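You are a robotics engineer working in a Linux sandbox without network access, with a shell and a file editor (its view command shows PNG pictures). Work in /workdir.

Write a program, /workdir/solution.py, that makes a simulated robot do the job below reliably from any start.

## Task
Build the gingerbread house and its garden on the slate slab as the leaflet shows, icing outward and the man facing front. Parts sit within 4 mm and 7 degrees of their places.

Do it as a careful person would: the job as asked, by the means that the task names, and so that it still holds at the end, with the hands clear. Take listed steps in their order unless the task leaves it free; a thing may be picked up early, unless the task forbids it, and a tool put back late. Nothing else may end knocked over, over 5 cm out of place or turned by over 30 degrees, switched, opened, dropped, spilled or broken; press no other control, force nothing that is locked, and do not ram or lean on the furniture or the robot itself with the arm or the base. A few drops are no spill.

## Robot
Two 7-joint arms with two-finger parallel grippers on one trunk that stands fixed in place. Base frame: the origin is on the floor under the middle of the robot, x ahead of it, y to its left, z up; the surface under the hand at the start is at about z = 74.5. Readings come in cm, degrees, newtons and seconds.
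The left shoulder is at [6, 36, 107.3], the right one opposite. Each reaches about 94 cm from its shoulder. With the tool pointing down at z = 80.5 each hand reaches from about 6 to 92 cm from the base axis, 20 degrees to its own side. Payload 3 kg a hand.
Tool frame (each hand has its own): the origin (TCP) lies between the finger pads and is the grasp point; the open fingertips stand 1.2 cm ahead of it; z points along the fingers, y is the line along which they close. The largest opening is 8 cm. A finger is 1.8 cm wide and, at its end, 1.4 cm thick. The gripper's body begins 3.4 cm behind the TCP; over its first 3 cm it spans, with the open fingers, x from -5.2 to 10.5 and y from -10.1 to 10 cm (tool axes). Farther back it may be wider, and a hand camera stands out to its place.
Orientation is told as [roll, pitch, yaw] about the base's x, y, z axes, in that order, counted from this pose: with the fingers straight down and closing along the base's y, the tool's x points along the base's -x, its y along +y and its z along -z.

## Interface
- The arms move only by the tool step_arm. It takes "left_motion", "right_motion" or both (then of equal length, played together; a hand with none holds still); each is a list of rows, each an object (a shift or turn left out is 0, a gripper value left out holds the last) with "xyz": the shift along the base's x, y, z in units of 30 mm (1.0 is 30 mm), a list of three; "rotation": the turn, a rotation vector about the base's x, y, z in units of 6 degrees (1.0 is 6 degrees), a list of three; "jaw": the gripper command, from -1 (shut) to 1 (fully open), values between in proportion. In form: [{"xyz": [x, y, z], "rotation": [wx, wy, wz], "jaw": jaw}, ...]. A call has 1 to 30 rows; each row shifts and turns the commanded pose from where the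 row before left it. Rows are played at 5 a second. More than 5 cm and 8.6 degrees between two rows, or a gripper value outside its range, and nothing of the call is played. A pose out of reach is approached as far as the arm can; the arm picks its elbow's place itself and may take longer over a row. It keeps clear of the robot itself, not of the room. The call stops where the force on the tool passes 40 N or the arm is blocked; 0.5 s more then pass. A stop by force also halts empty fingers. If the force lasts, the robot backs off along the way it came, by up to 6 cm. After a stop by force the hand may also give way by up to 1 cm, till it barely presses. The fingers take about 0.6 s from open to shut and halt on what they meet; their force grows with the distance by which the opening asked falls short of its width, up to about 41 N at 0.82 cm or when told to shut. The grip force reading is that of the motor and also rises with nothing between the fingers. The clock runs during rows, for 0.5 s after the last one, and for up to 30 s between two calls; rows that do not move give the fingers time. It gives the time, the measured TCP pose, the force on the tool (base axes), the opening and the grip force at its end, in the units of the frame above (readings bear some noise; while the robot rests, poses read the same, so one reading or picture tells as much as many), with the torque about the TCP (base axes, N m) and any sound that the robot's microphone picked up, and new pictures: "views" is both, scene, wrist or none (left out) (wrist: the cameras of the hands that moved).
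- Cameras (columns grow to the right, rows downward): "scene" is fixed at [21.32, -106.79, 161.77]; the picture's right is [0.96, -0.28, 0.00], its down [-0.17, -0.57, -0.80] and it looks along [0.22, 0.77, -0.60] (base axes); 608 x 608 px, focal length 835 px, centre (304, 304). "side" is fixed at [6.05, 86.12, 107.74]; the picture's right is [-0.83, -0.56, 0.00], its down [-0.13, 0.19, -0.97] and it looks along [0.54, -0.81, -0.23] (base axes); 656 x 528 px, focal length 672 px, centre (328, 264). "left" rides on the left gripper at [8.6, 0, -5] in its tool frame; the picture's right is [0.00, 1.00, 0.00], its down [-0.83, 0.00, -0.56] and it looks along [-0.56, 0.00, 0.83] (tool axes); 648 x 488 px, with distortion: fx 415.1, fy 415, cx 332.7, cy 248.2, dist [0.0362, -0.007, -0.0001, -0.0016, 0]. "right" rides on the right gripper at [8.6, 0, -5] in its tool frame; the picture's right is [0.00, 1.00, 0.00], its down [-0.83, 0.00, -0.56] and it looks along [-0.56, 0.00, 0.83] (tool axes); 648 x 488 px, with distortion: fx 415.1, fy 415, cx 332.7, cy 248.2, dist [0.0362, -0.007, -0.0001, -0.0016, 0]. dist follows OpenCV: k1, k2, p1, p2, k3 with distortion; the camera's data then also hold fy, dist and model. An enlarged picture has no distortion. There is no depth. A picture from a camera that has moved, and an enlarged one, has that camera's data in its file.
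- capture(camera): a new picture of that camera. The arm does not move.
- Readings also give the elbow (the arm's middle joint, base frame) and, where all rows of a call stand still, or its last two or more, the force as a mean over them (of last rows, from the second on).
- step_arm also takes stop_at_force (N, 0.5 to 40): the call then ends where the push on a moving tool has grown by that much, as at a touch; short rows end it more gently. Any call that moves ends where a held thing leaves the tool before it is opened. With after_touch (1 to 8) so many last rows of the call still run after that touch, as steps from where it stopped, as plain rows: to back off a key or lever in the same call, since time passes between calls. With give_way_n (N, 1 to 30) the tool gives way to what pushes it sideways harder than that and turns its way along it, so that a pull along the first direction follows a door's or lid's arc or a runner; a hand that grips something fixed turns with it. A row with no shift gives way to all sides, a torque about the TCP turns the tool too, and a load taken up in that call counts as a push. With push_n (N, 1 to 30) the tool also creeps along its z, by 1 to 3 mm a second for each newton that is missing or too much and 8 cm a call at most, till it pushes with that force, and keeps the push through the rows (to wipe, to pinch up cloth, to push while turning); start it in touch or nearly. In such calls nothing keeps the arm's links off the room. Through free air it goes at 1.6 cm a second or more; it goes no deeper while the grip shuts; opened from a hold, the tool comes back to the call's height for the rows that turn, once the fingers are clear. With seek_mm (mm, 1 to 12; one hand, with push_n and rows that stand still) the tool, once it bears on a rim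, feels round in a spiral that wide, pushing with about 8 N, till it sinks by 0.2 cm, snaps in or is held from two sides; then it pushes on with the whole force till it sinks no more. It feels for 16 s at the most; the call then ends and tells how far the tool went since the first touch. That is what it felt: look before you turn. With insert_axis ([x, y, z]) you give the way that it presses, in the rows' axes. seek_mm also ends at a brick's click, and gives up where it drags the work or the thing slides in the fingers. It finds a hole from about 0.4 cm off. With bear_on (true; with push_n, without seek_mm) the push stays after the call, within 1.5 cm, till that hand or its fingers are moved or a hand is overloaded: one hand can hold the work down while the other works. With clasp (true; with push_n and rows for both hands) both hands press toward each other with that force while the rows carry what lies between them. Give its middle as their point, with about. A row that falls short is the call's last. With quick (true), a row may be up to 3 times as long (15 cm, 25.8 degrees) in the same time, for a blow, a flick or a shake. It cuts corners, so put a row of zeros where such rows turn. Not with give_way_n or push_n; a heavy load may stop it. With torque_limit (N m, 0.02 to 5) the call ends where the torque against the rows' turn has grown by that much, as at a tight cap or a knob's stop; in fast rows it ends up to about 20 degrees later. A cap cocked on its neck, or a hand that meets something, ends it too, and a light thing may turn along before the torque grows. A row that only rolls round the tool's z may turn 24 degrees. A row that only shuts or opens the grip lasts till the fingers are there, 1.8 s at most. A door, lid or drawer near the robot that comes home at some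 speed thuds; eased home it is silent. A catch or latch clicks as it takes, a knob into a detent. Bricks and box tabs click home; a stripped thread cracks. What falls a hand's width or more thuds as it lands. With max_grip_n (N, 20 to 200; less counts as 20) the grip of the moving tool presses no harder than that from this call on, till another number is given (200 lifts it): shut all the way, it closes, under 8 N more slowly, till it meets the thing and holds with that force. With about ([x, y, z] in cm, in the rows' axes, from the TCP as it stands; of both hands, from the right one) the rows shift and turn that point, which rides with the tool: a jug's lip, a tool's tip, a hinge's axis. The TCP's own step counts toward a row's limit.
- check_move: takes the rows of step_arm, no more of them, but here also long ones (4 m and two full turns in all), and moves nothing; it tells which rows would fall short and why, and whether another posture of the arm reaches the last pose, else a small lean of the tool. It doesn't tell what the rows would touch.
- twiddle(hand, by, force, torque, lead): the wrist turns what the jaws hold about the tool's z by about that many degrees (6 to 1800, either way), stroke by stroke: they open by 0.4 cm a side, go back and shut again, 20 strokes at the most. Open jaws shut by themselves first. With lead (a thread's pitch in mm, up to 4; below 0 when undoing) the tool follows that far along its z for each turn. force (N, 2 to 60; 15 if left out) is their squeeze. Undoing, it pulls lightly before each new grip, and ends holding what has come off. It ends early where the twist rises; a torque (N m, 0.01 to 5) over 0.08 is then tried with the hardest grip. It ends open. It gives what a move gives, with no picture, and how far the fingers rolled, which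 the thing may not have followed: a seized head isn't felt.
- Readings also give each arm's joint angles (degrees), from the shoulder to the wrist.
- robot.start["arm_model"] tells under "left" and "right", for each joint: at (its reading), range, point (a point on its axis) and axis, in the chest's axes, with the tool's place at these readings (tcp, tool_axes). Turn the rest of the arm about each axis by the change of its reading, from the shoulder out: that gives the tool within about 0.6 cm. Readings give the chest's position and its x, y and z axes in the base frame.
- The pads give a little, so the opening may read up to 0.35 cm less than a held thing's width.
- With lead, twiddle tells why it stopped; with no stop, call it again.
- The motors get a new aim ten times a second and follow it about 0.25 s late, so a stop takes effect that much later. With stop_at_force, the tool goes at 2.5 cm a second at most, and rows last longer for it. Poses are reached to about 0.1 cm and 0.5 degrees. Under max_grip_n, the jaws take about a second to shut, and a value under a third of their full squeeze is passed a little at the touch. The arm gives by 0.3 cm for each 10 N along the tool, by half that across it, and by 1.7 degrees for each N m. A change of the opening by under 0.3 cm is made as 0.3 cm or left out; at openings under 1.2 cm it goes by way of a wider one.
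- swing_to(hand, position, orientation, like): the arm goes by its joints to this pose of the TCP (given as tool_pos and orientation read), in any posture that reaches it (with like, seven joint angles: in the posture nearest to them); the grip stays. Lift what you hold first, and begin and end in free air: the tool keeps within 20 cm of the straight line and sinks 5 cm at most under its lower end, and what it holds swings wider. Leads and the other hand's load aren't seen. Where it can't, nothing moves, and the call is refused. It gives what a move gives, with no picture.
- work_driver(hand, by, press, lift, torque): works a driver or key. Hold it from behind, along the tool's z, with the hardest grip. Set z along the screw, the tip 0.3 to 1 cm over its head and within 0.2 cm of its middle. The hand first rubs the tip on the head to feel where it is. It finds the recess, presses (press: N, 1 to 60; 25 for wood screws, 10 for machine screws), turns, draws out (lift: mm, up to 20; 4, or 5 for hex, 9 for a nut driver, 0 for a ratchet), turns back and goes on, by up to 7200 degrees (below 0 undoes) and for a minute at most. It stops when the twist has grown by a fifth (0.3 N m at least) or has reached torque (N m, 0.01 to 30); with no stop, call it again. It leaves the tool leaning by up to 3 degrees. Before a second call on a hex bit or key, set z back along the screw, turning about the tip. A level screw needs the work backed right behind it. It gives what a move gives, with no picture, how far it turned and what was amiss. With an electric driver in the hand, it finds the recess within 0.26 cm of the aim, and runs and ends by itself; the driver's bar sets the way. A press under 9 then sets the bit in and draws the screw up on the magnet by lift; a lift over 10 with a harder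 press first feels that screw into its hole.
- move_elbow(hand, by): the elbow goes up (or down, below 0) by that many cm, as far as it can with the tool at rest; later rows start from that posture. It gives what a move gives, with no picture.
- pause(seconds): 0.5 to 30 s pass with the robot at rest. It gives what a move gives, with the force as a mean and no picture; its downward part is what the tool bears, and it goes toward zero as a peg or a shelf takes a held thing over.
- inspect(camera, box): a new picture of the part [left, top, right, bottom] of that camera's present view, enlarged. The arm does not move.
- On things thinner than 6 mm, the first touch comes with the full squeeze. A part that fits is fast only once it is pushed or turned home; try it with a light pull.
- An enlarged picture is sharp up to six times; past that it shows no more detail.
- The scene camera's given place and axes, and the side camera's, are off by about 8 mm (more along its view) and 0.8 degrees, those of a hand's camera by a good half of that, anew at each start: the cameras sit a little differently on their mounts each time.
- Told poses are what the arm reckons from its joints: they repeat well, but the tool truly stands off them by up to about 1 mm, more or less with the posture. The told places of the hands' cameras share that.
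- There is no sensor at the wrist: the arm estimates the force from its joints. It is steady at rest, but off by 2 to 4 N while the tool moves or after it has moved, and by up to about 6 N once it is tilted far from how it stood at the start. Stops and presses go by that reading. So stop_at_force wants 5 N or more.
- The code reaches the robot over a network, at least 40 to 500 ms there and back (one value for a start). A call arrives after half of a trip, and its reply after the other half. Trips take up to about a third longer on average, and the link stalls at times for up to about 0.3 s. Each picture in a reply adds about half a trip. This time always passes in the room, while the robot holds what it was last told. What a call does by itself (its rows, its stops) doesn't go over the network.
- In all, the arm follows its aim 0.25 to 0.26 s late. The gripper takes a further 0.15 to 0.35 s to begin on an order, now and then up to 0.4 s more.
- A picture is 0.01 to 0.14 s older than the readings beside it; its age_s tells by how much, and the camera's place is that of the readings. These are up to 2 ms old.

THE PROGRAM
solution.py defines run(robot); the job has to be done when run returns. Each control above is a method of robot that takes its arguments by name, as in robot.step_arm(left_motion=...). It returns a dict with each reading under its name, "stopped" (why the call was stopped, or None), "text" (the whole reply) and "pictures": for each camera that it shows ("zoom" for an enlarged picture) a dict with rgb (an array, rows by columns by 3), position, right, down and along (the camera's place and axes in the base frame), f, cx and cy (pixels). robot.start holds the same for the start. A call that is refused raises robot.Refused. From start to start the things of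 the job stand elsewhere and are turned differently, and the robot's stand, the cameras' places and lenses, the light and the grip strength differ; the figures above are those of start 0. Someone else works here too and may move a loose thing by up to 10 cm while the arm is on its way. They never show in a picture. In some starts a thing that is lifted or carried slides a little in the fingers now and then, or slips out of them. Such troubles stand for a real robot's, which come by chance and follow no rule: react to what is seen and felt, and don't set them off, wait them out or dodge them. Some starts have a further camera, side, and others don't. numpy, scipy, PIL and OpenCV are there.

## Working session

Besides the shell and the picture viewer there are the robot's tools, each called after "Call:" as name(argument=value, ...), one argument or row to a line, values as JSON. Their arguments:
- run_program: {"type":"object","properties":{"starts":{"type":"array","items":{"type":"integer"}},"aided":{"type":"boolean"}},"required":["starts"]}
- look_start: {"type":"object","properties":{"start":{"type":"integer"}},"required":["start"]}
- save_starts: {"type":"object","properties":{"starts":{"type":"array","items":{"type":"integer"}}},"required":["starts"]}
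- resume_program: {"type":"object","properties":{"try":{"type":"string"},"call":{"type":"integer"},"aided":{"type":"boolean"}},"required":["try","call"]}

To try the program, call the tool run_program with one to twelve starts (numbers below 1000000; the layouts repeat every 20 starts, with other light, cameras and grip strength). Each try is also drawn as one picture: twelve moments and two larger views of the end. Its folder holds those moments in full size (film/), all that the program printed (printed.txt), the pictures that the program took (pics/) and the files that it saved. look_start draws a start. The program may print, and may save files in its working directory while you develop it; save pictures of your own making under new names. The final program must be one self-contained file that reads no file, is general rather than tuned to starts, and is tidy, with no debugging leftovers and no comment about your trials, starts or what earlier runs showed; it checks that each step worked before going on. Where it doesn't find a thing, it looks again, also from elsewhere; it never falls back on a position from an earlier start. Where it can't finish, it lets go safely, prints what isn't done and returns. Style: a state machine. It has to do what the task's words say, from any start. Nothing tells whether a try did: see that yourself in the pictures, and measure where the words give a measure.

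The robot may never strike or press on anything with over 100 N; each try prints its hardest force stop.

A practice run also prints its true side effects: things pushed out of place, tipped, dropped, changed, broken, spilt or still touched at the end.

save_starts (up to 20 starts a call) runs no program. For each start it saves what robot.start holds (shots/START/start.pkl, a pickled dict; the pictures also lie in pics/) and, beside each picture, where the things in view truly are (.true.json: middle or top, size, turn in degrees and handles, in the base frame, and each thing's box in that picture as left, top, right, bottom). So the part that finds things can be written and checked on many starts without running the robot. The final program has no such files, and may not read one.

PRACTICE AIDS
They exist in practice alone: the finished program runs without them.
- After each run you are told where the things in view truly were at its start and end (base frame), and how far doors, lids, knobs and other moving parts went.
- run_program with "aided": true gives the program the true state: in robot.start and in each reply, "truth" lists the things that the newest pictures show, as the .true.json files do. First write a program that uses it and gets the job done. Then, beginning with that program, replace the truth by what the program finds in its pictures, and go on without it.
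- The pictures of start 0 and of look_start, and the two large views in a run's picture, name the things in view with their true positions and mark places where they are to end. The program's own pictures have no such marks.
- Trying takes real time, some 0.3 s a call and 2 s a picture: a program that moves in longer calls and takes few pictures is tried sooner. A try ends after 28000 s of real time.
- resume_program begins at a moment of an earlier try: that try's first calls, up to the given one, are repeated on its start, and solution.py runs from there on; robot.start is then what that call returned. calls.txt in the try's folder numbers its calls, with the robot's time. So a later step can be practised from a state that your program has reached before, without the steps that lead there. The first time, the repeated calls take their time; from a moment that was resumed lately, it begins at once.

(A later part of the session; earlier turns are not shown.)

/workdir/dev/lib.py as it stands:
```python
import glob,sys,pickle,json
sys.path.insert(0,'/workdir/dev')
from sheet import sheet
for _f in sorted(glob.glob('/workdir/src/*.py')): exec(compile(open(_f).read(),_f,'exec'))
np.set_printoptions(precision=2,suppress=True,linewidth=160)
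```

```bash
cd /workdir; cat src/g_shop.py
```

```text
# ---------------------------------------------------------------- the table and what is on it

NEAR, ALIGNED = 0.3, 4.5
TALLEST_PART = 13.0


@dataclass(eq=False)
class Step:
    """One part to be set in: its place in the slab's frame, and the height above it at which it first touches."""
    name: str
    kind: str
    place: np.ndarray
    engagement: float = CLIP_HEIGHT


def leaflet_steps():
    steps = [Step(f"{side} wall", "wall", WALL_PLACES[side]) for side in SIDES]
    steps += [Step("door gable", "door gable", shift(y=-2), 6.0),
              Step("plain gable", "plain gable", shift(y=7) @ turn("z", 180), 6.0)]
    steps += [Step(f"{side} roof", "roof", ROOF_PLACES[side]) for side in SIDES]
    steps += [Step("candy stick", "stick", STICK_PLACE, 1.0)]
    steps += [Step(f"{side} short tree", "short tree", TREE_PLACES[side]) for side in SIDES]
    steps += [Step(f"{side} tall tree", "tall tree", TREE_PLACES[side] @ turn("z", 90), 6.0) for side in SIDES]
    return steps + [Step("man", "man", MAN_PLACE), Step("fence", "fence", FENCE_PLACE)]


def is_at(part, place, distance=NEAR, angle=ALIGNED):
    """Whether the part is within so many cm and degrees of the place."""
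    if part.kind == "stick":
        turned = np.degrees(np.arccos(min(1.0, abs(part.pose[:3, 1] @ place[:3, 1]))))
    else:
        turned = min(gap(part.pose, pose)[1] for pose in equivalents(part.kind, place))
    return turned < angle and np.linalg.norm(part.middle - apply(place, part.shape.middle)) < distance


def rests_on(upper, lower):
    return upper.middle[2] > lower.middle[2] and depths(upper.at(moved(upper.pose, -0.6 * UP)), lower).max() > 0.2


class Workshop:
    """What is known of the things on the table, and how the arms get about among them and look at them."""

    def __init__(self, robot):
        self.robot = robot
        self.arms = [Arm(robot, side) for side in SIDES]
        self.steps = leaflet_steps()
        self.slab, self.fixtures, self.parts = None, [], []
        self.dismissed = []

    # ---- what is known

    def things(self, but=None):
        return [thing for thing in [self.slab] + self.fixtures + self.parts if thing and thing is not but]

    def missing(self):
        """The kinds of the parts whose whereabouts are unknown."""
        return list((Counter(step.kind for step in self.steps) - Counter(part.kind for part in self.parts)).elements())

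    def target(self, step):
        return self.slab.pose @ step.place

    def placed(self, step):
        """The part that is in this step's place, or None."""
        return next((part for part in self.parts if part.kind == step.kind and is_at(part, self.target(step))), None)

    def dismiss(self, part):
        """Forgets a part that proved of no use, so that it is looked for anew."""
        self.parts.remove(part)
        self.dismissed.append(part)

    def loose(self):
        placed = [self.placed(step) for step in self.steps]
        return [part for part in self.parts if part not in placed]

    @property
    def holder(self):
        return next((arm for arm in self.arms if arm.held), None)

    def other(self, arm):
        return self.arms[arm is self.arms[0]]

    def free_arms(self, point):
        """The arms that hold nothing, the one nearest to the point first."""
        return sorted((arm for arm in self.arms if not arm.held),
                      key=lambda arm: np.linalg.norm(point - arm.chain.shoulder))

    # ---- getting about

    def try_travel(self, arm, goal):
        if np.allclose(arm.aim, goal, atol=0.01):
            return True
        floor = TABLE_HEIGHT + TALLEST_PART if self.missing() else BOARD_CLEARANCE
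        for refusals in range(4):
            ways = routes(arm, self.other(arm), goal, self.things(but=arm.held), floor)
            way = next(islice(ways, refusals, None), None)
            if way is None:
                break
            start, end, joints = way
            if not arm.move(start, 2.0):
                raise Trouble(f"the {arm.side} hand was stopped on its way up")
            if arm.swing(end, joints):
                if not arm.move(goal, 1.0, stop_at_force=12):
                    raise Trouble(f"the {arm.side} hand was stopped on its way down")
                return True
        return False

    def park(self, arm):
        return not arm.held and any(self.try_travel(arm, shift(x, y * arm.chain.outward, 110) @ FINGERS_DOWN)
                                    for x, y in ((36, 55), (42, 42), (48, 30)))

    def travel(self, arm, goal):
        """Goes to the pose by a clear way, with the other arm moved aside if need be. False where there is none."""
        return arm.chain.solve(goal) is not None and (
            self.try_travel(arm, goal) or any(self.park(aside) and self.try_travel(arm, goal)
                                              for aside in (self.other(arm), arm)))

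    def go(self, arm, goal):
        if not self.travel(arm, goal):
            arm.dead_ends.append(goal)
            raise Trouble(f"the {arm.side} arm finds no clear way")

    # ---- looking

    def photo(self, arm, box=None):
        if box is None:
            picture = self.robot.capture(camera=arm.side)["pictures"][arm.side]
        else:
            picture = self.robot.inspect(camera=arm.side, box=box)["pictures"]["zoom"]
        fingers = [(solid, arm.pose) for solid in finger_solids(round(arm.opening, 2))]
        return View(picture, arm.camera_pose(picture), fingers + self.other(arm).solids(), arm.cast)

    def anchor(self, views):
        """Corrects the common pose of these pictures by the slab in them, and gives the sighting of it."""
        sighting = refine(self.slab, views, self.things(), (0.12, 0.12, 0.12, 0.1, 0.1, 0.15))
        for view in views if sighting.confirmed else []:
            view.pose = self.slab.pose @ inverse(sighting.thing.pose) @ view.pose
        return sighting

    def close_up(self, arm, thing):
        """An enlarged picture of the thing, and the sighting of the slab that goes with it."""
        whole = self.photo(arm)
        pixels = whole.project(apply(thing.pose, thing.shape.skin))
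        extent = np.ptp(pixels, axis=0) + 5 * whole.focal / np.linalg.norm(thing.middle - whole.eye)
        size = whole.size * np.clip((extent / whole.size).max(), 0.25, 1.0)
        corner = np.clip((pixels.min(0) + pixels.max(0) - size) / 2, 0, whole.size - size)
        enlarged = self.photo(arm, [int(value) for value in (*corner, *(corner + size))])
        return enlarged, self.anchor([whole, enlarged])

    def both_views(self, arm, thing):
        """The pictures of a thing at this arm's fingers: its own, and a close one from the other hand."""
        own = self.photo(arm)
        beside, slab = self.close_up(self.other(arm), thing)
        if self.anchor([own]).refuted and slab.refuted:
            raise Trouble("the slab is not where it was")
        return [own, beside]

    def vantages(self, thing, descent=0.0):
        """Brings a free hand's camera to one good view of the thing after another, and yields its arm."""
        sights = []
        for arm in self.free_arms(thing.middle):
            other = self.other(arm)
            if np.linalg.norm(other.pose[:2, 3] - thing.middle[:2]) < 25:
                self.park(other)
            for tool in viewpoints(arm, other, thing, self.things(but=thing), descent)[:30]:
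                sight = unit((tool @ CAMERA_PLACE)[:3, 3] - thing.middle)
                if len(sights) < 3 and all(sight @ earlier < 0.85 for earlier in sights) and self.travel(arm, tool):
                    sights.append(sight)
                    yield arm

    def look_around(self, point):
        """Pictures of the table round a point, from up to four sides."""
        views, azimuths = [], [0, 110, -110, 55, -55, 180]
        centre = np.r_[point[:2], TABLE_HEIGHT + 4]
        for arm in self.free_arms(centre):
            if len(views) < 3:
                self.park(self.other(arm))
                for azimuth in list(azimuths):
                    directions = product((40, 33), azimuth + np.array([0, 20, -20]), (55, 67, 45))
                    tools = stations(arm, self.other(arm), centre, self.things(), directions)
                    if len(views) < 4 and any(self.travel(arm, tool) for tool, _ in islice(tools, 4)):
                        views.append(self.photo(arm))
                        azimuths.remove(azimuth)
        return views

    def follow_slab(self, views):
        """Finds the slab anew after it has been moved, and with it all that stands on it."""
        riders = [part for part in self.parts if part not in self.loose()]
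        for slab in identify(["slab"], laid_out, views, self.fixtures + self.loose()):
            change = level_slab(slab.pose) @ inverse(self.slab.pose)
            for thing in [self.slab] + riders:
                thing.pose = change @ thing.pose

    def find_boards(self, views):
        for found in filter(None, (board_under(kind, self.loose(), views) for kind in BOARDS)):
            self.fixtures = [thing for thing in self.fixtures if thing.kind != found.kind] + [found]

    def find_missing(self, views):
        def in_place(evidence):
            return [(self.target(step), (0.3, 0.3, 0.3, 3, 3, 3))
                    for step in self.steps if step.kind == evidence.kind and not self.placed(step)]

        def anyhow(evidence):
            return in_place(evidence) + laid_out(evidence) + tumbled(evidence)

        def admissible(thing):
            return sum(thing.kind == other.kind and is_at(thing, other.pose, 1.0, 15) for other in self.dismissed) < 3

        self.parts[:0] = identify(self.missing(), anyhow, views, self.things(), admissible)

    def take_stock(self, views):
        """Checks all things against the pictures, and finds again those that are gone from where they were."""
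        slabs = [self.anchor([view]) for view in views]
        if sum(slab.refuted for slab in slabs) > sum(slab.confirmed for slab in slabs):
            self.follow_slab(views)
        self.find_missing(views)
        count, held = len(self.parts), [arm.held for arm in self.arms]
        for part in sorted(self.parts, key=lambda part: -part.middle[2]):
            placed = filter(None, map(self.placed, self.steps))
            if part in held or any(rests_on(upper, part) for upper in placed):
                continue
            sighting = refine_either_way(part, views, self.things(), (0.3, 0.3, 0.2, 2, 2, 2))
            if sighting.refuted:
                self.parts.remove(part)
            elif sighting.confirmed and not is_at(sighting.thing, part.pose, 0.25, 3):
                part.pose = sighting.thing.pose
        if len(self.parts) < count:
            self.find_missing(views)
            self.find_boards(views)
```

```bash
cd /workdir; cat src/h_job.py; cat dev/legs.py dev/prep.py dev/trace.py
```

```text
# ---------------------------------------------------------------- the job

class Builder(Workshop):
    """The state machine. Each state is a method that returns the next state."""

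    HOVER = 1.8
    SLACK = 0.2
    STATES_PER_STEP = 90

    def __init__(self, robot):
        super().__init__(robot)
        self.step = self.part = self.plan = None
        self.in_the_way = False
        self.tried_grips = []
        self.setbacks = 0

    def run(self):
        state, effort = self.find_slab, Counter()
        while state:
            effort[self.step] += 1
            try:
                state = self.give_up() if effort[self.step] > self.STATES_PER_STEP else state()
            except Trouble as trouble:
                print(f"Trouble: {trouble}")
                self.setbacks += 1
                if isinstance(trouble, Slipped):
                    self.parts.remove(trouble.part)
                state = self.recover

    # ---- helpers of the states

    def planner(self):
        return Planner(self.arms, self.part, self.target(self.step), self.step.engagement + self.HOVER,
                       self.things(but=self.part), self.tried_grips)

    def held_grip(self):
        return Grip(self.part.kind, inverse(self.holder.in_hand), self.holder.opening)

    def hover(self, height):
        """The tool's pose that has the part so high above its goal."""
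        return moved(self.plan.goal, height * UP) @ inverse(self.holder.in_hand)

    def height_to_go(self):
        return self.part.middle[2] - self.part.at(self.plan.goal).middle[2]

    def will_settle(self):
        """Whether the held part is right over its place, and so low that it is guided there once it is let go."""
        height = self.height_to_go()
        return (height < min(self.step.engagement - 0.2, 0.8)
                and is_at(self.part, moved(self.plan.goal, height * UP), 0.4, 4.0))

    def glance(self, arm):
        """Corrects the part's pose by the picture of the hand that is about to take it."""
        sighting = refine(self.part, [self.photo(arm)], self.things(), (0.25, 0.25, 0.12, 0.7, 0.7, 1.5))
        if sighting.refuted or sighting.seen > 150 and not sighting.confirmed:
            raise Trouble(f"the {self.part.kind} is no longer where it was")
        if sighting.confirmed:
            self.part.pose = sighting.thing.pose

    def approach(self, opening):
        """Brings the plan's hand to just short of the part, and looks at it from there."""
        arm, tool = self.plan.arm, self.part.pose @ self.plan.grip.pose
        arm.set_jaws(opening)
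        self.go(arm, tool @ shift(z=-(STAND_OFF if self.holder else APPROACH)))
        arm.retreat = arm.aim
        if not arm.move(tool @ shift(z=-APPROACH), stop_at_force=9):
            raise Trouble(f"the {arm.side} hand was stopped short of the {self.part.kind}")
        self.glance(arm)

    def measure_held(self):
        """Finds how the part sits in the fingers, and gives the sighting of it."""
        arm = self.holder
        sighting = refine_held(self.part, self.both_views(arm, self.part), self.things(), arm.pose)
        if sighting.confirmed:
            arm.hold(self.part, sighting.thing.pose)
        return sighting

    def watch_held(self, descent=0.0):
        """Brings the free hand's camera to where it sees the held part; False where it does from nowhere."""
        return any(self.measure_held().confirmed for _ in self.vantages(self.part, descent))

    # ---- states: getting to know the table

    def find_slab(self):
        for y, arm in product((0, 25, -25), self.arms):
            if self.travel(arm, looking((50, y, TABLE_HEIGHT), 48, -20 * arm.chain.outward, 68)):
                for slab in identify(["slab"], laid_out, [self.photo(arm)], []):
                    self.slab = slab.at(level_slab(slab.pose))
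                    self.fixtures = [Thing("leaflet zone", shift(*self.slab.pose[:3, 3]))]
                    return self.calibrate
        print("The slab is not to be seen.")
        return self.finish

    def calibrate(self):
        views = []
        for arm in self.arms:
            for distance, azimuth, elevation in ((38, -100, 50), (21, -120, 75), (21, -30, 55), (21, 60, 80), (40, 30, 60)):
                if self.travel(arm, looking(self.slab.middle, distance, azimuth * arm.chain.outward, elevation)):
                    views.append((arm, self.photo(arm)))
            self.park(arm)
        calibrate_cameras(self.arms, self.slab, views)
        return self.find_leaflet

    def find_leaflet(self):
        for azimuth, arm in product((25, 10), self.arms):
            if self.travel(arm, looking(self.slab.middle + (32, 0, 10), 54, -azimuth * arm.chain.outward, 36)):
                found = leaflet_in(self.photo(arm), [self.slab])
                if found:
                    self.fixtures = [found]
                    break
        return self.survey

    def survey(self):
        views = []
        for arm, side in zip(self.arms, SIDES.values()):
            board, count = apply(self.slab.pose, (32 * side, 1, 2)), len(views)
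            for azimuth, elevation in ((0, 48), (45, 58), (0, 58), (-30, 60), (0, 70)):
                if len(views) < count + 2 and self.travel(arm, looking(board, 42, azimuth * side, elevation)):
                    views.append(self.photo(arm))
        self.parts = sorted(identify(self.missing(), laid_out, views, self.things()), key=lambda part: part.middle[0])
        self.find_boards(views)
        return self.scan if self.missing() else self.choose

    def scan(self):
        """Looks all over the table for the parts that are missing."""
        for x, y in ((-32, 0), (32, 0), (0, 0), (-20, 18), (20, 18), (-50, 8), (50, 8)):
            if self.missing():
                self.take_stock(self.look_around(apply(self.slab.pose, (x, y, 0))))
        if self.step and not any(part.kind == self.step.kind for part in self.loose()) and not self.placed(self.step):
            print(f"The {self.step.name} is not to be seen.")
            return self.finish
        return self.choose

    def search(self):
        """Looks round the place where something has happened."""
        self.take_stock(self.look_around((self.part or self.slab).middle))
        return self.choose

    # ---- states: taking a part

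    def choose(self):
        """Selects the next step and its part, or else a part that lies on that one or in its place."""
        if self.holder:
            return self.carry if self.setbacks < 3 else self.put_down
        self.step = next((step for step in self.steps if not self.placed(step)), None)
        if not self.step:
            return self.review
        loose = self.loose()
        wanted = next((part for part in loose if part.kind == self.step.kind), None)
        if not wanted:
            return self.scan
        place = wanted.at(self.target(self.step))
        hindering = [part for part in self.parts if part is not wanted
                     and (rests_on(part, wanted) or part in loose and depths(place, part).max() > 0.1)]
        self.in_the_way = bool(hindering)
        self.part = max(hindering, key=lambda part: part.middle[2], default=wanted)
        return self.locate

    def locate(self):
        """Measures the part closely."""
        part, sightings = self.part, []
        lean = 1.5 if part.kind in PLATES and part.pose[2, 2] > 0.999 else 3.0
        for arm in self.vantages(part):
            view, _ = self.close_up(arm, part)
            sightings.append(refine_either_way(part, [view], self.things(), (0.35, 0.35, lean / 12, lean, lean, 3)))
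            if sightings[-1].confirmed:
                part.pose = sightings[-1].thing.pose
                break
        if all(sighting.refuted for sighting in sightings):
            self.dismiss(part)
            raise Trouble(f"the {part.kind} is not seen where it was")
        return self.choose if self.placed(self.step) else self.decide

    def decide(self):
        """Plans how to take the part; where there is no way, or it has failed again and again, how to drag it."""
        planner = self.planner()
        self.plan = not self.in_the_way and (planner.transfer() or planner.relay()) or planner.fetch()
        if not self.plan or self.setbacks > 3:
            drag = dragging(self.part, self.arms, self.slab, self.things(but=self.part))
            if drag:
                self.plan = drag
                return self.drag
        if not self.plan:
            self.dismiss(self.part)
            raise Trouble(f"no grip fits the {self.part.kind}")
        return self.reach

    def drag(self):
        arm, part = self.plan.arm, self.part
        change = self.plan.goal @ inverse(part.pose)
        self.approach(0)
        if not arm.move(part.pose @ self.plan.grip.pose @ shift(z=-0.6), 0.5, stop_at_force=9):
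            raise Trouble(f"the fingers met something at the {part.kind}")
        arm.drag(change)
        self.parts.remove(part)
        self.setbacks = 0
        return self.search

    def reach(self):
        self.tried_grips.append(self.plan.grip)
        self.approach(opening_for(self.plan.grip.width, GRASP_PLAY))
        return self.grasp

    def grasp(self):
        arm, grip, part = self.plan.arm, self.plan.grip, self.part
        tool = part.pose @ grip.pose
        if arm.move(tool @ shift(z=0.5 - APPROACH)):
            arm.move(tool, 0.5, stop_at_force=9)
        if gap(arm.pose, tool)[0] > 0.35:
            raise Trouble(f"the fingers met something at the {part.kind}")
        self.glance(arm)
        if gap(part.pose @ grip.pose, tool)[0] > 0.5:
            raise Trouble(f"the {part.kind} has shifted")
        arm.set_jaws(0)
        if not max(grip.width - 0.6, EMPTY) < arm.opening < grip.width + 0.4:
            arm.set_jaws(opening_for(grip.width, GRASP_PLAY))
            raise Trouble(f"the fingers did not close on the {part.kind}")
        return self.take_over if self.holder else self.lift

    def lift(self):
        arm, part = self.plan.arm, self.part
        arm.hold(part, arm.pose @ inverse(self.plan.grip.pose))
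        if not arm.move(moved(arm.aim, 2.5 * way_out(part, self.things(but=part))), 0.5, stop_at_force=15):
            arm.let_go(APPROACH)
            raise Trouble(f"the {part.kind} does not come free")
        self.setbacks = 0
        return self.carry

    # ---- states: passing a part to the other hand

    def present(self):
        giver = self.holder
        plan = self.planner().handover(giver, self.held_grip())
        if not plan:
            return self.put_down
        self.go(giver, plan.goal @ inverse(giver.in_hand))
        if not self.watch_held():
            return self.put_down
        self.plan = self.planner().handover(giver, self.held_grip(), self.part.pose)
        return self.reach if self.plan else self.present

    def take_over(self):
        giver, taker = self.holder, self.plan.arm
        giver.let_go(STAND_OFF)
        taker.hold(self.part, taker.pose @ inverse(self.plan.grip.pose))
        if not giver.withdraw():
            raise Trouble(f"the {giver.side} hand does not come free")
        self.park(giver)
        return self.carry

    # ---- states: setting a part in

    def carry(self):
        if self.in_the_way:
            return self.put_down
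        self.plan = self.planner().setting(self.holder, self.held_grip(), self.SLACK)
        if not self.plan:
            return self.present
        height = self.step.engagement + self.HOVER
        self.go(self.holder, self.hover(height))
        return self.align if self.watch_held(height) else self.put_down

    def align(self):
        """Brings the part right above its place, by how it has been seen to sit in the fingers."""
        arm, height = self.holder, self.step.engagement + self.HOVER
        distance, angle = gap(arm.pose, self.hover(height))
        settled = distance < 0.35 and angle < 2.5
        if not settled:
            self.plan = self.planner().setting(arm, self.held_grip(), self.SLACK)
            if not self.plan or gap(arm.pose, self.hover(height))[1] > 20:
                return self.carry
        if not arm.move(self.hover(height), 0.5, stop_at_force=10):
            raise Trouble(f"the {self.part.kind} met something above its place")
        if settled:
            return self.insert
        return self.align if self.measure_held().confirmed else self.carry

    def insert(self):
        arm, drop = self.holder, self.plan.drop
        arm.retreat = arm.aim
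        for force in (7, 12):
            now = self.height_to_go()
            stages = [(now + 0.1, 0.25), (self.step.engagement - 0.6, 0.25), (drop + 0.5, 0.4), (drop, 0.12)]
            for height, pace in stages:
                if drop <= height <= now + 0.1:
                    now = height - 0.1
                    if not arm.move(self.hover(height), pace, stop_at_force=force):
                        break
            if not self.measure_held().refuted and self.will_settle():
                return self.release
        raise Trouble(f"the {self.part.kind} does not go in")

    def release(self):
        arm = self.holder
        arm.let_go(APPROACH)
        self.part.pose = self.plan.goal
        if not arm.withdraw():
            raise Trouble(f"the {arm.side} hand does not come free")
        return self.check

    def check(self):
        sighting = refine(self.part, self.both_views(self.plan.arm, self.part), self.things(),
                          (0.25, 0.25, 0.25, 2.5, 2.5, 2.5))
        if sighting.confirmed:
            self.part.pose = sighting.thing.pose
        if not (sighting.confirmed and self.placed(self.step)):
            raise Trouble(f"the {self.step.name} is not seen in its place")
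        print(f"The {self.step.name} is in its place.")
        for lessons in [self.tried_grips, self.dismissed] + [arm.dead_ends for arm in self.arms]:
            lessons.clear()
        return self.choose

    def review(self):
        """Looks at the finished work from all sides."""
        self.part = None
        self.take_stock(self.look_around(self.slab.middle))
        return self.finish if all(map(self.placed, self.steps)) else self.choose

    # ---- states: after trouble, and at the end

    def recover(self):
        reply = self.robot.pause(seconds=3)
        for arm in self.arms:
            arm.read(reply)
        for arm in self.arms:
            arm.withdraw()
        return self.search if self.parts else self.find_slab

    def put_down(self):
        """Lays the held part on a free spot of the table, or where it is if none can be reached."""
        arm = self.holder
        for tool in islice(free_spots(arm, self.slab, self.things(but=arm.held)), 6):
            if self.travel(arm, tool):
                break
        arm.set_down()
        return self.search

    def give_up(self):
        with suppress(Trouble):
            for arm in self.arms:
                arm.withdraw()
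            if self.holder:
                self.put_down()
        return self.finish()

    def finish(self):
        for arm in self.arms:
            with suppress(Trouble):
                if arm.held:
                    arm.set_down()
            with suppress(Trouble):
                self.park(arm)
        left = [step.name for step in self.steps if not (self.slab and self.placed(step))]
        print(f"Not done: {', '.join(left)}." if left else "The house and its garden are built.")


def run(robot):
    Builder(robot).run()

_swing = Arm.swing
def swing(self, goal, joints, splits=3):
    if _B[-1] != 'present' or not self.held or splits < 3:
        j0, t0 = self.joints, self.robot.r.start['clock']
        return _swing(self, goal, joints, splits)
    T('   LEGS', self.joints, joints, goal[:3, 3])
    for q in np.linspace(self.joints, joints, 9)[1:-1]:
        t0 = _LOG['clock']; _swing(self, self.chain.forward(q)[0], q, 0); T('   leg', self.joints, round(_LOG['clock'] - t0, 1))
        self.robot.capture(camera='scene')
    return _swing(self, goal, joints, 0)
Arm.swing = swing
# prep.py RUN CALL STATE -> /tmp/prep.py : a dev hook that loads the builder's state of that moment
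from tools import *
import base64
R=Try(sys.argv[1]); B=R.builder(int(sys.argv[2]),sys.argv[3])
st=pickle.load(open(f"/workdir/shots/{int(R.dir.split('start')[-1].split('_')[0])%20}/start.pkl",'rb'))
D=dict(slab=B.slab.pose.tolist(),parts=[(t.kind,t.pose.tolist()) for t in B.parts],fixtures=[(t.kind,t.pose.tolist()) for t in B.fixtures if t],
  arms=[dict(mount=a.mount.tolist(),cast=list(map(float,a.cast)),aim=a.aim.tolist(),held=B.parts.index(a.held) if a.held else None,in_hand=a.in_hand.tolist() if a.held else None) for a in B.arms],
  step=B.steps.index(B.step),part=B.parts.index(B.part) if B.part else None)
open('/tmp/prep.py','w').write(f'''
_D={D!r}
def _prepare(b):
    b.slab=Thing('slab',np.array(_D['slab'])); b.parts=[Thing(k,np.array(p)) for k,p in _D['parts']]; b.fixtures=[Thing(k,np.array(p)) for k,p in _D['fixtures']]
    for a,d in zip(b.arms,_D['arms']):
        a.mount,a.cast,a.aim=np.array(d['mount']),np.array(d['cast']),np.array(d['aim'])
        if d['held'] is not None: a.held,a.in_hand=b.parts[d['held']],np.array(d['in_hand'])
    b.step=b.steps[_D['step']]; b.part=None if _D['part'] is None else b.parts[_D['part']]
    b.find_slab=b.{sys.argv[3]}
''')


# ======== dev only
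import pickle, time, sys, traceback, builtins
np.set_printoptions(precision=2, suppress=True, linewidth=200)
_T = open('trace.txt', 'w'); _LOG = dict(views=[], fits=[]); _B = []; _t0 = time.time()
def T(*a): builtins.print(*a, file=_T, flush=True)
def print(*a):
    T('>>', *a)
    if 'Trouble' in str(a[0]): a = (f'[{_B[-1]}]',) + a
    if 'is in its place' not in str(a[0]): builtins.print(*a)
_photo = Workshop.photo
def photo(self, arm, box=None):
    v = _photo(self, arm, box); v.index = len(_LOG['views'])
    _LOG['views'].append(dict(side=arm.side, box=box, pose=v.pose, focal=v.focal, centre=v.centre, dist=v.distortion, cast=v.cast,
        poses={a.side: a.pose for a in self.arms}, openings={a.side: a.opening for a in self.arms}, joints={a.side: a.joints for a in self.arms}, state=_B[-1] if _B else '',
        mounts={a.side: a.mount for a in self.arms}, call=self.robot.n))
    return v
Workshop.photo = photo
def _note(thing, S, views, others, extra, **k):
    T(f'   fit#{len(_LOG["fits"])} {thing.kind} v{[v.index for v in views]} agree {S.agreement:.2f} seen {S.seen:.0f}', *extra)
    _LOG['fits'].append(dict(kind=thing.kind, pose=thing.pose, result=S.thing.pose, merit=S.merit, views=[(v.index, v.pose) for v in views], others=[(t.kind, t.pose) for t in others if t is not thing], **k))
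_refine = refine
def refine(thing, views, others, spread):
    S = _refine(thing, views, others, spread)
    if sys._getframe(1).f_code.co_name != 'identify':
        _note(thing, S, views, others, [np.r_[S.thing.middle - thing.middle, difference(thing.pose, S.thing.pose)[3:]]], spread=spread)
    return S
_held = refine_held
def refine_held(part, views, others, hand):
    S = _held(part, views, others, hand)
    _note(part, S, views, others, ['tool', untwist(inverse(hand) @ S.thing.pose @ inverse(part.pose) @ hand)], hand=hand)
    return S
_identify = identify
def identify(kinds, guesses, views, known, *a):
    t = time.time(); F = _identify(kinds, guesses, views, known, *a)
    if kinds:
        T(f'   identify#{len(_LOG["fits"])} v{[v.index for v in views]} {len(F)}/{len(kinds)} {time.time()-t:.0f}s', '; '.join(f'{x.kind} {x.middle.round(1)} up {x.pose[2, :3].round(2)}' for x in F) if len(kinds) < 9 else '')
        _LOG['fits'].append(dict(kinds=list(kinds), views=[(v.index, v.pose) for v in views], others=[(t.kind, t.pose) for t in known], found=[(t.kind, t.pose) for t in F]))
    return F
def _tl(P): return round(np.degrees(np.arccos(np.clip(-P[2, 2], -1, 1))))
def _wrapplan(name):
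    f = getattr(Planner, name)
    def g(self, *a):
        t = time.time(); P = f(self, *a)
        if sys._getframe(1).f_code.co_name in ('decide', 'present', 'carry', 'align'):
            if P: T('  ', name, P.arm.side, P.grip.pose[:3, 3], 'w', P.grip.width, 'tilt', _tl(self.part.pose @ P.grip.pose), P.goal is not None and _tl(P.goal @ P.grip.pose), 'drop', P.drop, 'cost', round(float(P.cost), 1), f'{time.time()-t:.0f}s')
            else: T('  ', name, 'NO PLAN', f'{time.time()-t:.0f}s')
            _LOG.setdefault('plans', []).append(dict(name=name, part=(self.part.kind, self.part.pose), goal=self.goals[0], rise=self.rise, others=[(t.kind, t.pose) for t in self.others], ok=bool(P), grip=P.grip and (P.grip.pose, P.grip.width), view=len(_LOG['views'])))
        return P
    setattr(Planner, name, g)
for _n in ('transfer', 'fetch', 'relay', 'handover', 'setting'): _wrapplan(_n)
_dragging = dragging
def dragging(part, *a):
    t = time.time(); P = _dragging(part, *a)
    T('   dragging', P and (P.arm.side, 'tilt', _tl(part.pose @ P.grip.pose), part.at(P.goal).middle - part.middle, difference(part.pose, P.goal)[5]), f'{time.time()-t:.0f}s')
    return P
_finish = Arm.finish
def finish(self, reply, aim):
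    _LOG['clock'] = reply['clock']
    extra = [l for l in reply['text'].split('\n') if 'heard' in l.lower()]
    if reply['stopped'] or extra: T('   STOP', self.side, (reply['stopped'] or '')[:90], extra, reply[self.side + '_ft_force'], 'left to go', aim[:3, 3] - reply[self.side + '_tool_pos'], 'w', reply[self.side + '_grip_width'])
    try: return _finish(self, reply, aim)
    finally:
        d = gap(self.pose, aim)
        if not reply['stopped'] and (d[0] > .25 or d[1] > 1.2): T('   SHORT', self.side, np.round(d, 2), self.joints, reply['text'][:150].replace('\n', ' ') if 'short' in reply['text'] else '')
        if np.abs(reply[self.side + '_ft_force']).max() > 6.5 and not reply['stopped']: T('   force', self.side, reply[self.side + '_ft_force'])
Arm.finish = finish
_jaws = Arm.set_jaws
def set_jaws(self, opening):
    _jaws(self, opening)
    if opening == 0: T('   closed', self.opening)
Arm.set_jaws = set_jaws
class _Robot:
    def __init__(s, r): s.r = r; s.n = 0; s.start = r.start; s.Refused = r.Refused
    def __getattr__(s, k):
        def call(**a):
            s.n += 1
            try:
                r = getattr(s.r, k)(**a)
                if r.get('truth') and r.get('pictures'): _LOG.setdefault('truth', {})[len(_LOG['views'])] = r['truth']
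                return r
            except s.r.Refused as e:
                T('   REFUSED', k, str(e)[:200]); raise
        return call
def _wrap(name):
    f = getattr(Builder, name)
    def g(self):
        _B.append(name); T(f'{name} [{self.step.name if self.step else ""}] call {self.robot.n} t {_LOG.get("clock")} real {time.time()-_t0:.0f}')
        _LOG.setdefault('states', []).append(dict(name=name, call=self.robot.n, slab=self.slab and self.slab.pose, parts=[(t.kind, t.pose) for t in self.parts], fixtures=[(t.kind, t.pose) for t in self.fixtures],
            step=self.step and self.steps.index(self.step), part=self.parts.index(self.part) if self.part in self.parts else None, view=len(_LOG["views"]),
            arms=[dict(mount=a.mount, cast=a.cast, aim=a.aim, pose=a.pose, joints=a.joints, opening=a.opening, held=a.held and self.parts.index(a.held), in_hand=a.in_hand) for a in self.arms]))
        if name == 'choose': pickle.dump(_LOG, open('log.pkl', 'wb'))
        return f(self)
    g.__name__ = name; setattr(Builder, name, g)
_names = list(Builder.__dict__)
for _n in _names[_names.index('find_slab'):]:
    if not _n.startswith('_'): _wrap(_n)
def _prepare(b): pass
def run(robot):
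    b = Builder(_Robot(robot))
    try: _prepare(b); b.run()
    except Exception: T(traceback.format_exc()); raise
    finally:
        T('mounts', [untwist(a.mount) for a in b.arms], 'casts', [a.cast for a in b.arms], 'slab', b.slab and untwist(b.slab.pose))
        pickle.dump(_LOG, open('log.pkl', 'wb'))
```

```bash
cd /workdir; cat /tmp/r1.py; ls runs | tail -20; cat dev/tools.py; cat dev/swings.py
```

```text
from tools import *
R=Try('020_start37')
B=R.builder(507,'present')
g=B.holder
plan=B.planner().handover(g,B.held_grip())
goal=plan.goal@inverse(g.in_hand)
print('from',untwist(g.aim@FINGERS_DOWN),g.joints)
print('goal',untwist(goal@FINGERS_DOWN))
ways=routes(g,B.other(g),goal,B.things(but=g.held),BOARD_CLEARANCE)
start,end,last=next(ways)
first=g.chain.follow(start,g.joints)
print('start',start[:3,3],first,'end',end[:3,3],last)
print('actual',R.log['views'][200]['joints'],R.log['views'][200]['poses']['right'][:3,3],R.log['views'][200]['poses']['left'][:3,3])
around=skins([t for t in B.parts if t is not g.held])
for u in np.linspace(0,1,21):
    j=first+(last-first)*u; T=g.chain.forward(j)[0]
    print(round(u,2),T[:3,3],T[:3,2],round(room(HAND_BODY+finger_solids(3.2),T,around,10),1),round(g.chain.link_room(j,around),1))
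pickle.dump((first,last),open('/tmp/fl.pkl','wb'))
o=B.other(g); print('left from',o.aim[:3,3],o.joints)
019_start4
019_start5
019_start6
019_start7
019_start8
019_start9
020_start32
020_start33
020_start34
020_start35
020_start36
020_start37
020_start38
020_start39
020_start40
020_start41
020_start42
020_start43
021_start37
022_start37
from lib import *
import time
NAMES={'slate slab':'slab','gingerbread wall':'wall','gingerbread door gable':'door gable','gingerbread plain gable':'plain gable','short biscuit tree':'short tree','tall biscuit tree':'tall tree','gingerbread roof':'roof','gingerbread man':'man','chocolate biscuit fence':'fence','candy stick':'stick'}
def true_things(truth):
    out=[]
    for t in truth:
        k=NAMES.get(t['name'])
        if not k: continue
        z={'slab':75.9,'stick':t['centre'][2]}.get(k,75.3)
        out.append(Thing(k,shift(*t['centre'][:2],z)@turn('z',t['yaw']+(90 if k=='stick' else 0)*0)))
    return out
class FakeArm(Arm):
    def __init__(s,pose,opening,mount=np.eye(4)): s.pose,s.opening,s.mount=pose,opening,mount
def view_of(l,mount=np.eye(4),cast=np.array([.08,.07])):
    arms={s:FakeArm(l['poses'][s],l['openings'][s],mount) for s in l['poses']}
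    own=arms[l['side']]
    hands=[(s,own.pose) for s in finger_solids(round(own.opening,2))]+[x for s,a in arms.items() if a is not own for x in a.solids()]
    return View(l['pic'],own.camera_pose(l['pic']),hands,cast)
def overlay(view,things,k=1,others=True):
    im=cv2.resize(view.rgb.astype('u1'),None,fx=k,fy=k,interpolation=cv2.INTER_CUBIC)
    for t in things:
        bl=[s for o in things if o is not t and o.kind!='slab' for s in o.solids()] if others else []
        c,o,_=visible_edges(t.shape,t.pose,view,bl)
        for p,oo in zip((view.project(apply(t.pose,t.shape.edges[c,0]))+.5)*k-.5,o):
            cv2.circle(im,tuple(np.round(p*16).astype(int)),14 if k<2 else 20,(0,255,255) if oo else (255,0,255),-1,cv2.LINE_AA,4)
    return im
def crop(im,view,thing,k=1,pad=15):
    p=view.project(apply(thing.pose,thing.shape.skin))*k
    a=np.maximum(p.min(0)-pad,0).astype(int); b=(p.max(0)+pad).astype(int)
    return im[a[1]:b[1],a[0]:b[0]]
def old_log(path):
    out={}
    for l in pickle.load(open(path,'rb')):
        def P(p,R): T=np.eye(4); T[:3,:3]=R; T[:3,3]=p; return T
        o='left' if l[1]=='right' else 'right'
        d=dict(tag=l[0],side=l[1],pic=l[4],poses={l[1]:P(l[2],l[3])},openings={l[1]:8.0})
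        if len(l)>5: d['poses'][o]=P(l[5],l[6]); d['openings']={'left':l[7],'right':l[8]}
        out[l[0]]=d
    return out
def start_data(i):
    s=pickle.load(open(f'/workdir/shots/{i}/start.pkl','rb')); T={}
    for f in sorted(glob.glob(f'/workdir/shots/{i}/pics/*.true.json')):
        for t in json.load(open(f))['things']: T.setdefault((t['name'],tuple(t['centre'])),t)
    class R: start=s
    arms={k:Arm(R,k) for k in SIDES}
    L=[dict(tag='start',side=k,pic=s['pictures'][k],poses={k:a.pose for k,a in arms.items()},openings={k:8.0 for k in arms}) for k in arms]
    return s,list(T.values()),L
PAL={'brown':(200,100,20),'green':(0,220,0),'red':(255,0,0),'yellow':(255,255,0),'grey':(80,80,120),'white':(255,255,255)}
def classes(v):
    im=np.zeros(v.rgb.shape)
    for k in('grey','brown','green','yellow','red','white'):
        a=v.colours[k][...,None]; im=im*(1-a)+a*PAL[k]
    return im.astype('u1')
class Try:
    def __init__(s,name):
        s.dir=glob.glob(f'/workdir/runs/{name}*')[0]; s.log=pickle.load(open(s.dir+'/log.pkl','rb'))
        s.files=[f for f in sorted(glob.glob(s.dir+'/pics/*.png'),key=lambda f:int(f.split('/')[-1].split('_')[0])) if not f.split('/')[-1].startswith('000_')]
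        s.files=s.files[len(s.files)-len(s.log['views']):]
    def view(s,i,pose=None):
        d=s.log['views'][i]; rgb=cv2.imread(s.files[i])[...,::-1]
        pic=dict(rgb=rgb,f=d['focal'][0],fy=d['focal'][1],cx=d['centre'][0]+.5,cy=d['centre'][1]+.5,dist=d['dist'])
        o='left' if d['side']=='right' else 'right'
        hands=[(x,d['poses'][d['side']]) for x in finger_solids(round(d['openings'][d['side']],2))]+FakeArm(d['poses'][o],d['openings'][o]).solids()
        v=View(pic,d['pose'] if pose is None else pose,hands,d['cast']); v.index=i; return v
    def fit(s,n):
        f=s.log['fits'][n]; return f,[s.view(i,p) for i,p in f['views']],[Thing(k,p) for k,p in f['others']]
    def show(s,n,k=1):
        f,V,O=s.fit(n); T=[Thing(f['kind'],f['result'])] if 'kind' in f else [Thing(*x) for x in f['found']]
        ims=[]
        for v in V:
            im=cv2.resize(v.rgb.astype('u1'),None,fx=k,fy=k,interpolation=cv2.INTER_CUBIC)
            for t in T:
                c,o,_=visible_edges(t.shape,t.pose,v,blockers_for(t,O))
                for p,oo in zip((v.project(apply(t.pose,t.shape.edges[c,0]))+.5)*k-.5,o):
                    cv2.circle(im,tuple(np.round(p*16).astype(int)),16,(0,255,255) if oo else (255,0,255),-1,cv2.LINE_AA,4)
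            ims.append(im)
        return ims
    def builder(s,call,name):
        st=pickle.load(open(f"/workdir/shots/{int(s.dir.split('start')[-1].split('_')[0])%20}/start.pkl",'rb'))
        class R: start=st
        B=Builder(R); S=[x for x in s.log['states'] if x['call']==call and x['name']==name][0]
        B.slab=Thing('slab',S['slab']); B.parts=[Thing(*x) for x in S['parts']]; B.fixtures=[Thing(*x) for x in S['fixtures'] if 'rails' not in x[0]]
        if len(B.fixtures)==1:
            k=[i for i,f in enumerate(s.log['fits']) if len(f.get('kinds',[]))==13][0]; f=s.log['fits'][k]
            B.fixtures+=[board_under(b,[Thing(*x) for x in f['found']],[]) for b in BOARDS]
        v=[d for d in s.log['views'] if d['call']<=call][-1]
        for a,d in zip(B.arms,S['arms']):
            a.mount,a.cast,a.aim=d['mount'],d['cast'],d['aim']; a.pose=d.get('pose',a.aim)
            a.joints=d['joints'] if 'joints' in d else a.chain.follow(a.aim,v['joints'][a.side]); a.opening=d.get('opening',v['openings'][a.side])
            if d.get('held') is not None: a.held=B.parts[d['held']]; a.in_hand=d['in_hand']
        B.step=B.steps[S['step']] if S.get('step') is not None else next((x for x in B.steps if not B.placed(x)),None)
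        if S.get('part') is not None: B.part=B.parts[S['part']]
        return B
def arms_of(start):
    st=pickle.load(open(f"/workdir/shots/{start%20}/start.pkl",'rb'))
    class R: start=st
    return [Arm(R,k) for k in SIDES]
def planner_of(R,n):
    p=R.log['plans'][n]
    return Planner(arms_of(int(R.dir.split('start')[-1].split('_')[0])),Thing(*p['part']),p['goal'],p['rise'],[Thing(*x) for x in p['others']],[])

def run(robot):
    b = Builder(robot); L, A = b.arms
    def sw(j, tag):
        j = np.array(j, float); goal = A.chain.forward(j)[0]; j0 = A.joints
        t0 = robot.pause(seconds=0.5)['clock']
        o = Rotation.from_matrix((goal @ FINGERS_DOWN)[:3, :3]).as_euler("xyz", degrees=True)
        try: r = robot.swing_to(hand='right', position=list(goal[:3, 3]), orientation=list(o), like=list(j))
        except robot.Refused as e: T(tag, 'refused', e); return
        A.finish(r, goal); d = A.joints - j0
        T(tag, 'max', round(np.abs(d).max()), 'norm', round(np.linalg.norm(d)), 'dist', round(gap(A.chain.forward(j0)[0], goal)[0]), 'time', round(r['clock'] - t0, 1), 'miss', A.joints - j, r['stopped'], r['text'][:100].replace('\n', '|') if tag == 'the swing' else '')
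    b.park(L)
    first = np.array([0.7, 15.95, -0.1, 133.38, 18.01, 32.31, 35.5]); last = np.array([53.52, -6.39, 0, 151.39, -128.83, 40.96, -118.93])
    high = np.array([0.7, -10, 0, 130, 18, 55, 35.5])
    sw(high, 'high')
    for d in (20, 60, 154):
        sw(high - [0, 0, 0, 0, 0, 0, d], f'j7 {d}'); sw(high, 'back')
    sw(high - [0, 0, 0, 0, 147, 0, 0], f'j5'); sw(high, 'back')
    sw(high + [53, 0, 0, 0, 0, 0, 0], f'j1'); sw(high, 'back')
    sw(first, 'first'); sw(last, 'the swing'); sw(first, 'the swing back')
    for u in np.linspace(0, 1, 9)[1:]: sw(first + (last - first) * u, f'leg {u}')
```

```bash
cd /workdir; cat src/b_shapes.py | sed -n 150,259p
```

```text
    return biscuit(half, "brown", marks).with_bare_back()


def fence():
    half = [(3.2, 0), (3.2, 2.6), (2.4, 3.4), (1.6, 2.6), (0.8, 3.4), (0, 2.6)]
    marks = [piping(face, [(x, 1.0), (x, 2.78)], 0.19) for face in (FRONT, BACK) for x in (-2.4, -0.8, 0.8, 2.4)]
    return biscuit(half, "brown", marks)


def roof():
    """x runs down the slope, y along the ridge and z out from the underside."""
    top = shift(z=THICKNESS)
    marks = [dot("green", top, 0, y, 0.5) for y in (-5, -2.7, 2.7, 5)]
    marks += [zigzag(top @ turn("z", 90), 6, y, 0.3 * np.sign(y), 1.5) for y in (-2.8, -1.5, 1.5, 2.8)]
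    return Shape([Prism(rectangle(-3.6, 3.6, -6.5, 6.5), 0, THICKNESS, colour="brown"),
                  Prism(arc(0, 0, 0.88), THICKNESS, THICKNESS + 1.35, colour="red")], marks).with_bare_back()


def stick():
    """y runs along the stick's axis."""
    return Shape([Prism(arc(0, 0, 0.5, count=20), -6.5, 6.5, FACING, "white")], step=0.5)


def clips(place, start, end):
    """The pair of U-shaped clips that holds a part's foot."""
    def profile(inner):
        return [(inner, 0), (inner + 0.5, 0), (inner + 0.5, 0.71), (inner + 0.42, CLIP_HEIGHT),
                (inner + 0.22, CLIP_HEIGHT), (inner, 0.5)]

    bars = []
    for flip in (0, 180):
        half = place @ turn("z", flip)
        bars.append(Prism(profile(end + 0.08), -0.4, 0.4, half @ FACING, "white"))
        for low, high in ((start + 0.03, end + 0.48), (-end - 0.48, -start - 0.03)):
            bars.append(Prism(profile(0.4), low, high, half @ turn("z", 90) @ FACING, "white"))
    return bars


# Places in the slab's frame: x to the right, y to the back, z up from its top.
SIDES = {"left": -1, "right": 1}
WALL_PLACES = {name: shift(4.5 * side, 2.5) @ turn("z", 90 * side) for name, side in SIDES.items()}
TREE_PLACES = {name: shift(11.3 * side, 4) for name, side in SIDES.items()}
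ROOF_PLACES = {name: shift(y=2.5) @ turn("z", 90 - 90 * side) @ shift(2.829, 0, 8.828) @ turn("y", PITCH)
               for name, side in SIDES.items()}
MAN_PLACE, FENCE_PLACE, STICK_PLACE = shift(-8.5, -7), shift(8.5, -7), shift(0, 2.5, 11.84)


def slab():
    solids = [Prism(rectangle(-15.5, 15.5, -10.5, 10.5), -SLAB_THICKNESS, 0, colour="grey")]
    for side in SIDES:
        solids += clips(WALL_PLACES[side], 5.2, 6.2) + clips(TREE_PLACES[side], 1.2, 2.8)
    solids += clips(MAN_PLACE, 0.6, 1.9) + clips(FENCE_PLACE, 1.6, 3.2)
    return Shape(solids, [dot("yellow", np.eye(4), 0, y, 0.79, 0.03) for y in (-4.5, -6.6, -8.7)], step=0.4)


def leaflet():
    """The sheet that leans back from the robot; x runs back from its foot."""
    leaning = shift(z=0.4) @ turn("y", 30) @ FACING
    return Shape([Prism(rectangle(-0.3, 0, 0, 30), -21, 21, leaning, "paper")], step=1.2)


def leaflet_zone():
    """The room that is kept clear till the leaflet has been found, from the slab's middle."""
    side_view = [(20, -SLAB_THICKNESS), (55, -SLAB_THICKNESS), (50, 26), (33, 26)]
    return Shape([Prism(side_view, -26, 30, FACING, "grey")], step=1.2)


def board(layout):
    """A board with the rails in which the flat parts stand and the posts on which the stick lies."""
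    solids = [Prism(rectangle(-12, 12, -15, 15), -BOARD_THICKNESS, 0)]
    for kind, x, y in layout:
        if kind == "stick":
            solids += [Prism(rectangle(end - 0.4, end + 0.4, -0.9, 0.9), 0, 1.0, shift(x, y)) for end in (-4.5, 4.5)]
        else:
            half = min(PLATES[kind].box[1, 0], 6.2) - 0.7
            solids += [Prism(rectangle(-half, half, side, side + 0.4), 0, 0.8, shift(x, y)) for side in (-0.8, 0.4)]
    return Shape(solids, step=0.5)


PLATES = {"wall": wall(), "door gable": gable(True), "plain gable": gable(False), "short tree": tree(False),
          "tall tree": tree(True), "man": man(), "fence": fence()}
BOARDS = {"first board": [("wall", 4, -11.5), ("wall", 4, -4.5), ("door gable", 4, 3), ("plain gable", 4, 11),
                          ("short tree", -7.5, -11.5), ("short tree", -7.5, -4.5),
                          ("tall tree", -7.5, 3), ("tall tree", -7.5, 11)],
          "second board": [("man", -6, 11), ("fence", 4, 11), ("stick", -1, 4.5)]}
SUPPORTS = ["slab", *BOARDS]
SHAPES = {"slab": slab(), "leaflet": leaflet(), "leaflet zone": leaflet_zone(), "roof": roof(), "stick": stick(),
          **PLATES, **{kind: board(layout) for kind, layout in BOARDS.items()}}


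@lru_cache(maxsize=None)
def finger_solids(opening):
    """The two fingers in the tool's frame: first their ends, then their shanks."""
    y = opening / 2
    end = mirrored([(0.89, -0.65), (0.89, 0.9), (0.5, 1.2)])
    shank = [(y + 1.5, -0.6), (y + 2.65, -2.5), (y + 2.65, -3.5), (y + 1.2, -3.5), (y + 1.2, -2.3), (y + 0.6, -0.6)]
    return ([Prism(end, y, y + 1.45, turn("z", side) @ FACING) for side in (0, 180)]
            + [Prism(shank, -0.95, 0.95, turn("z", side) @ FACING) for side in (90, -90)])


HAND_BODY = [Prism(mirrored([(3.2, -12), (2.5, -6), (1.9, -3.4)]), -10.3, 10.3, FACING),
             Prism(rectangle(-5.3, -2.5, -8.4, -4.3), -1.8, 1.8, FACING),
             Prism([(7.4, -6.2), (9.6, -4.6), (11.3, -7.1), (9.2, -8.6), (2.8, -10.1), (2.8, -8.8)],
                   -1.5, 1.5, FACING),
             Prism(arc(0, 0, 5.5, count=12), -30, -11)]


@lru_cache(maxsize=None)
def hand_skin(opening):
    return np.r_[Shape(HAND_BODY, step=0.8).skin, Shape(finger_solids(opening)).skin]
```

```bash
cd /workdir; ls runs | grep -E "start(17|37)$"; for r in runs/*start17 runs/*start37; do echo $r; grep -c slipped $r/printed.txt; tail -2 $r/calls.txt | cut -c1-150; done; export PYTHONPATH=dev:/tmp:$PYTHONPATH; python3 /tmp/r1.py
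```

```text
012_start17
014_start17
020_start37
021_start37
022_start37
runs/012_start17
0
502 866.0 s step_arm
503 869.3 s swing_to
runs/014_start17
0
476 876.5 s capture
477 881.6 s swing_to
runs/020_start37
1
823 1685.8 s step_arm
824 1689.1 s swing_to
runs/021_start37
0
44 75.5 s pause
45 76.8 s swing_to
runs/022_start37
2
547 964.6 s capture
548 968.7 s swing_to
from [ 57.65 -34.32  79.74   8.65   4.58 -50.14] [  1.6  24.5  -0.1 131.9  22.5  25.5  31.1]
goal [ 39.63   0.45  91.86  58.51 -40.97 -61.32]
start [ 57.65 -34.32  85.74] [  0.7   15.95  -0.1  133.38  18.01  32.31  35.5 ] end [39.63  0.45 97.86] [  53.52   -6.39   -0.    151.39 -128.83   40.96 -118.93]
actual {'left': array([  17.3,    8.3,    3.2,  113.7,   27. ,   75.8, -130.5]), 'right': array([  51.1,    3.6,    4. ,  150.5, -133.9,   47.6, -110.2])} [39.63  0.45 91.79] [ 52.53   9.91 103.38]
0.0 [ 57.65 -34.31  85.74] [-0.01  0.16 -0.99] 10.0 5.0
0.05 [ 56.92 -32.38  86.07] [-0.03  0.1  -0.99] 10.0 5.0
0.1 [ 56.18 -30.57  86.42] [-0.04  0.03 -1.  ] 8.7 5.0
0.15 [ 55.42 -28.85  86.79] [-0.03 -0.04 -1.  ] 6.1 5.0
0.2 [ 54.68 -27.21  87.19] [-0.01 -0.12 -0.99] 5.5 5.0
0.25 [ 53.95 -25.64  87.62] [ 0.02 -0.18 -0.98] 5.5 5.0
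0.3 [ 53.26 -24.12  88.08] [ 0.07 -0.24 -0.97] 5.1 5.0
0.35 [ 52.58 -22.62  88.58] [ 0.13 -0.29 -0.95] 4.9 5.0
0.4 [ 51.94 -21.12  89.12] [ 0.2  -0.33 -0.92] 5.0 5.0
0.45 [ 51.3 -19.6  89.7] [ 0.28 -0.36 -0.89] 5.1 5.0
0.5 [ 50.67 -18.05  90.31] [ 0.36 -0.37 -0.86] 5.2 5.0
0.55 [ 50.02 -16.45  90.97] [ 0.44 -0.36 -0.82] 5.0 5.0
0.6 [ 49.34 -14.78  91.66] [ 0.53 -0.34 -0.78] 4.4 5.0
0.65 [ 48.59 -13.05  92.39] [ 0.61 -0.31 -0.73] 3.9 5.0
0.7 [ 47.76 -11.24  93.14] [ 0.68 -0.25 -0.68] 3.6 5.0
0.75 [46.82 -9.37 93.92] [ 0.75 -0.18 -0.63] 3.2 5.0
0.8 [45.74 -7.45 94.71] [ 0.81 -0.1  -0.58] 3.6 5.0
0.85 [44.51 -5.48 95.51] [ 0.85 -0.01 -0.53] 4.6 5.0
0.9 [43.09 -3.49 96.3 ] [ 0.87  0.09 -0.48] 5.9 5.0
0.95 [41.47 -1.5  97.09] [ 0.88  0.2  -0.43] 7.4 5.0
1.0 [39.63  0.45 97.86] [ 0.87  0.32 -0.38] 9.1 5.0
left from [ 36.  55. 110.] [-32.7 -36.1   0.1 148.5   0.3  67.6 -32.6]
```

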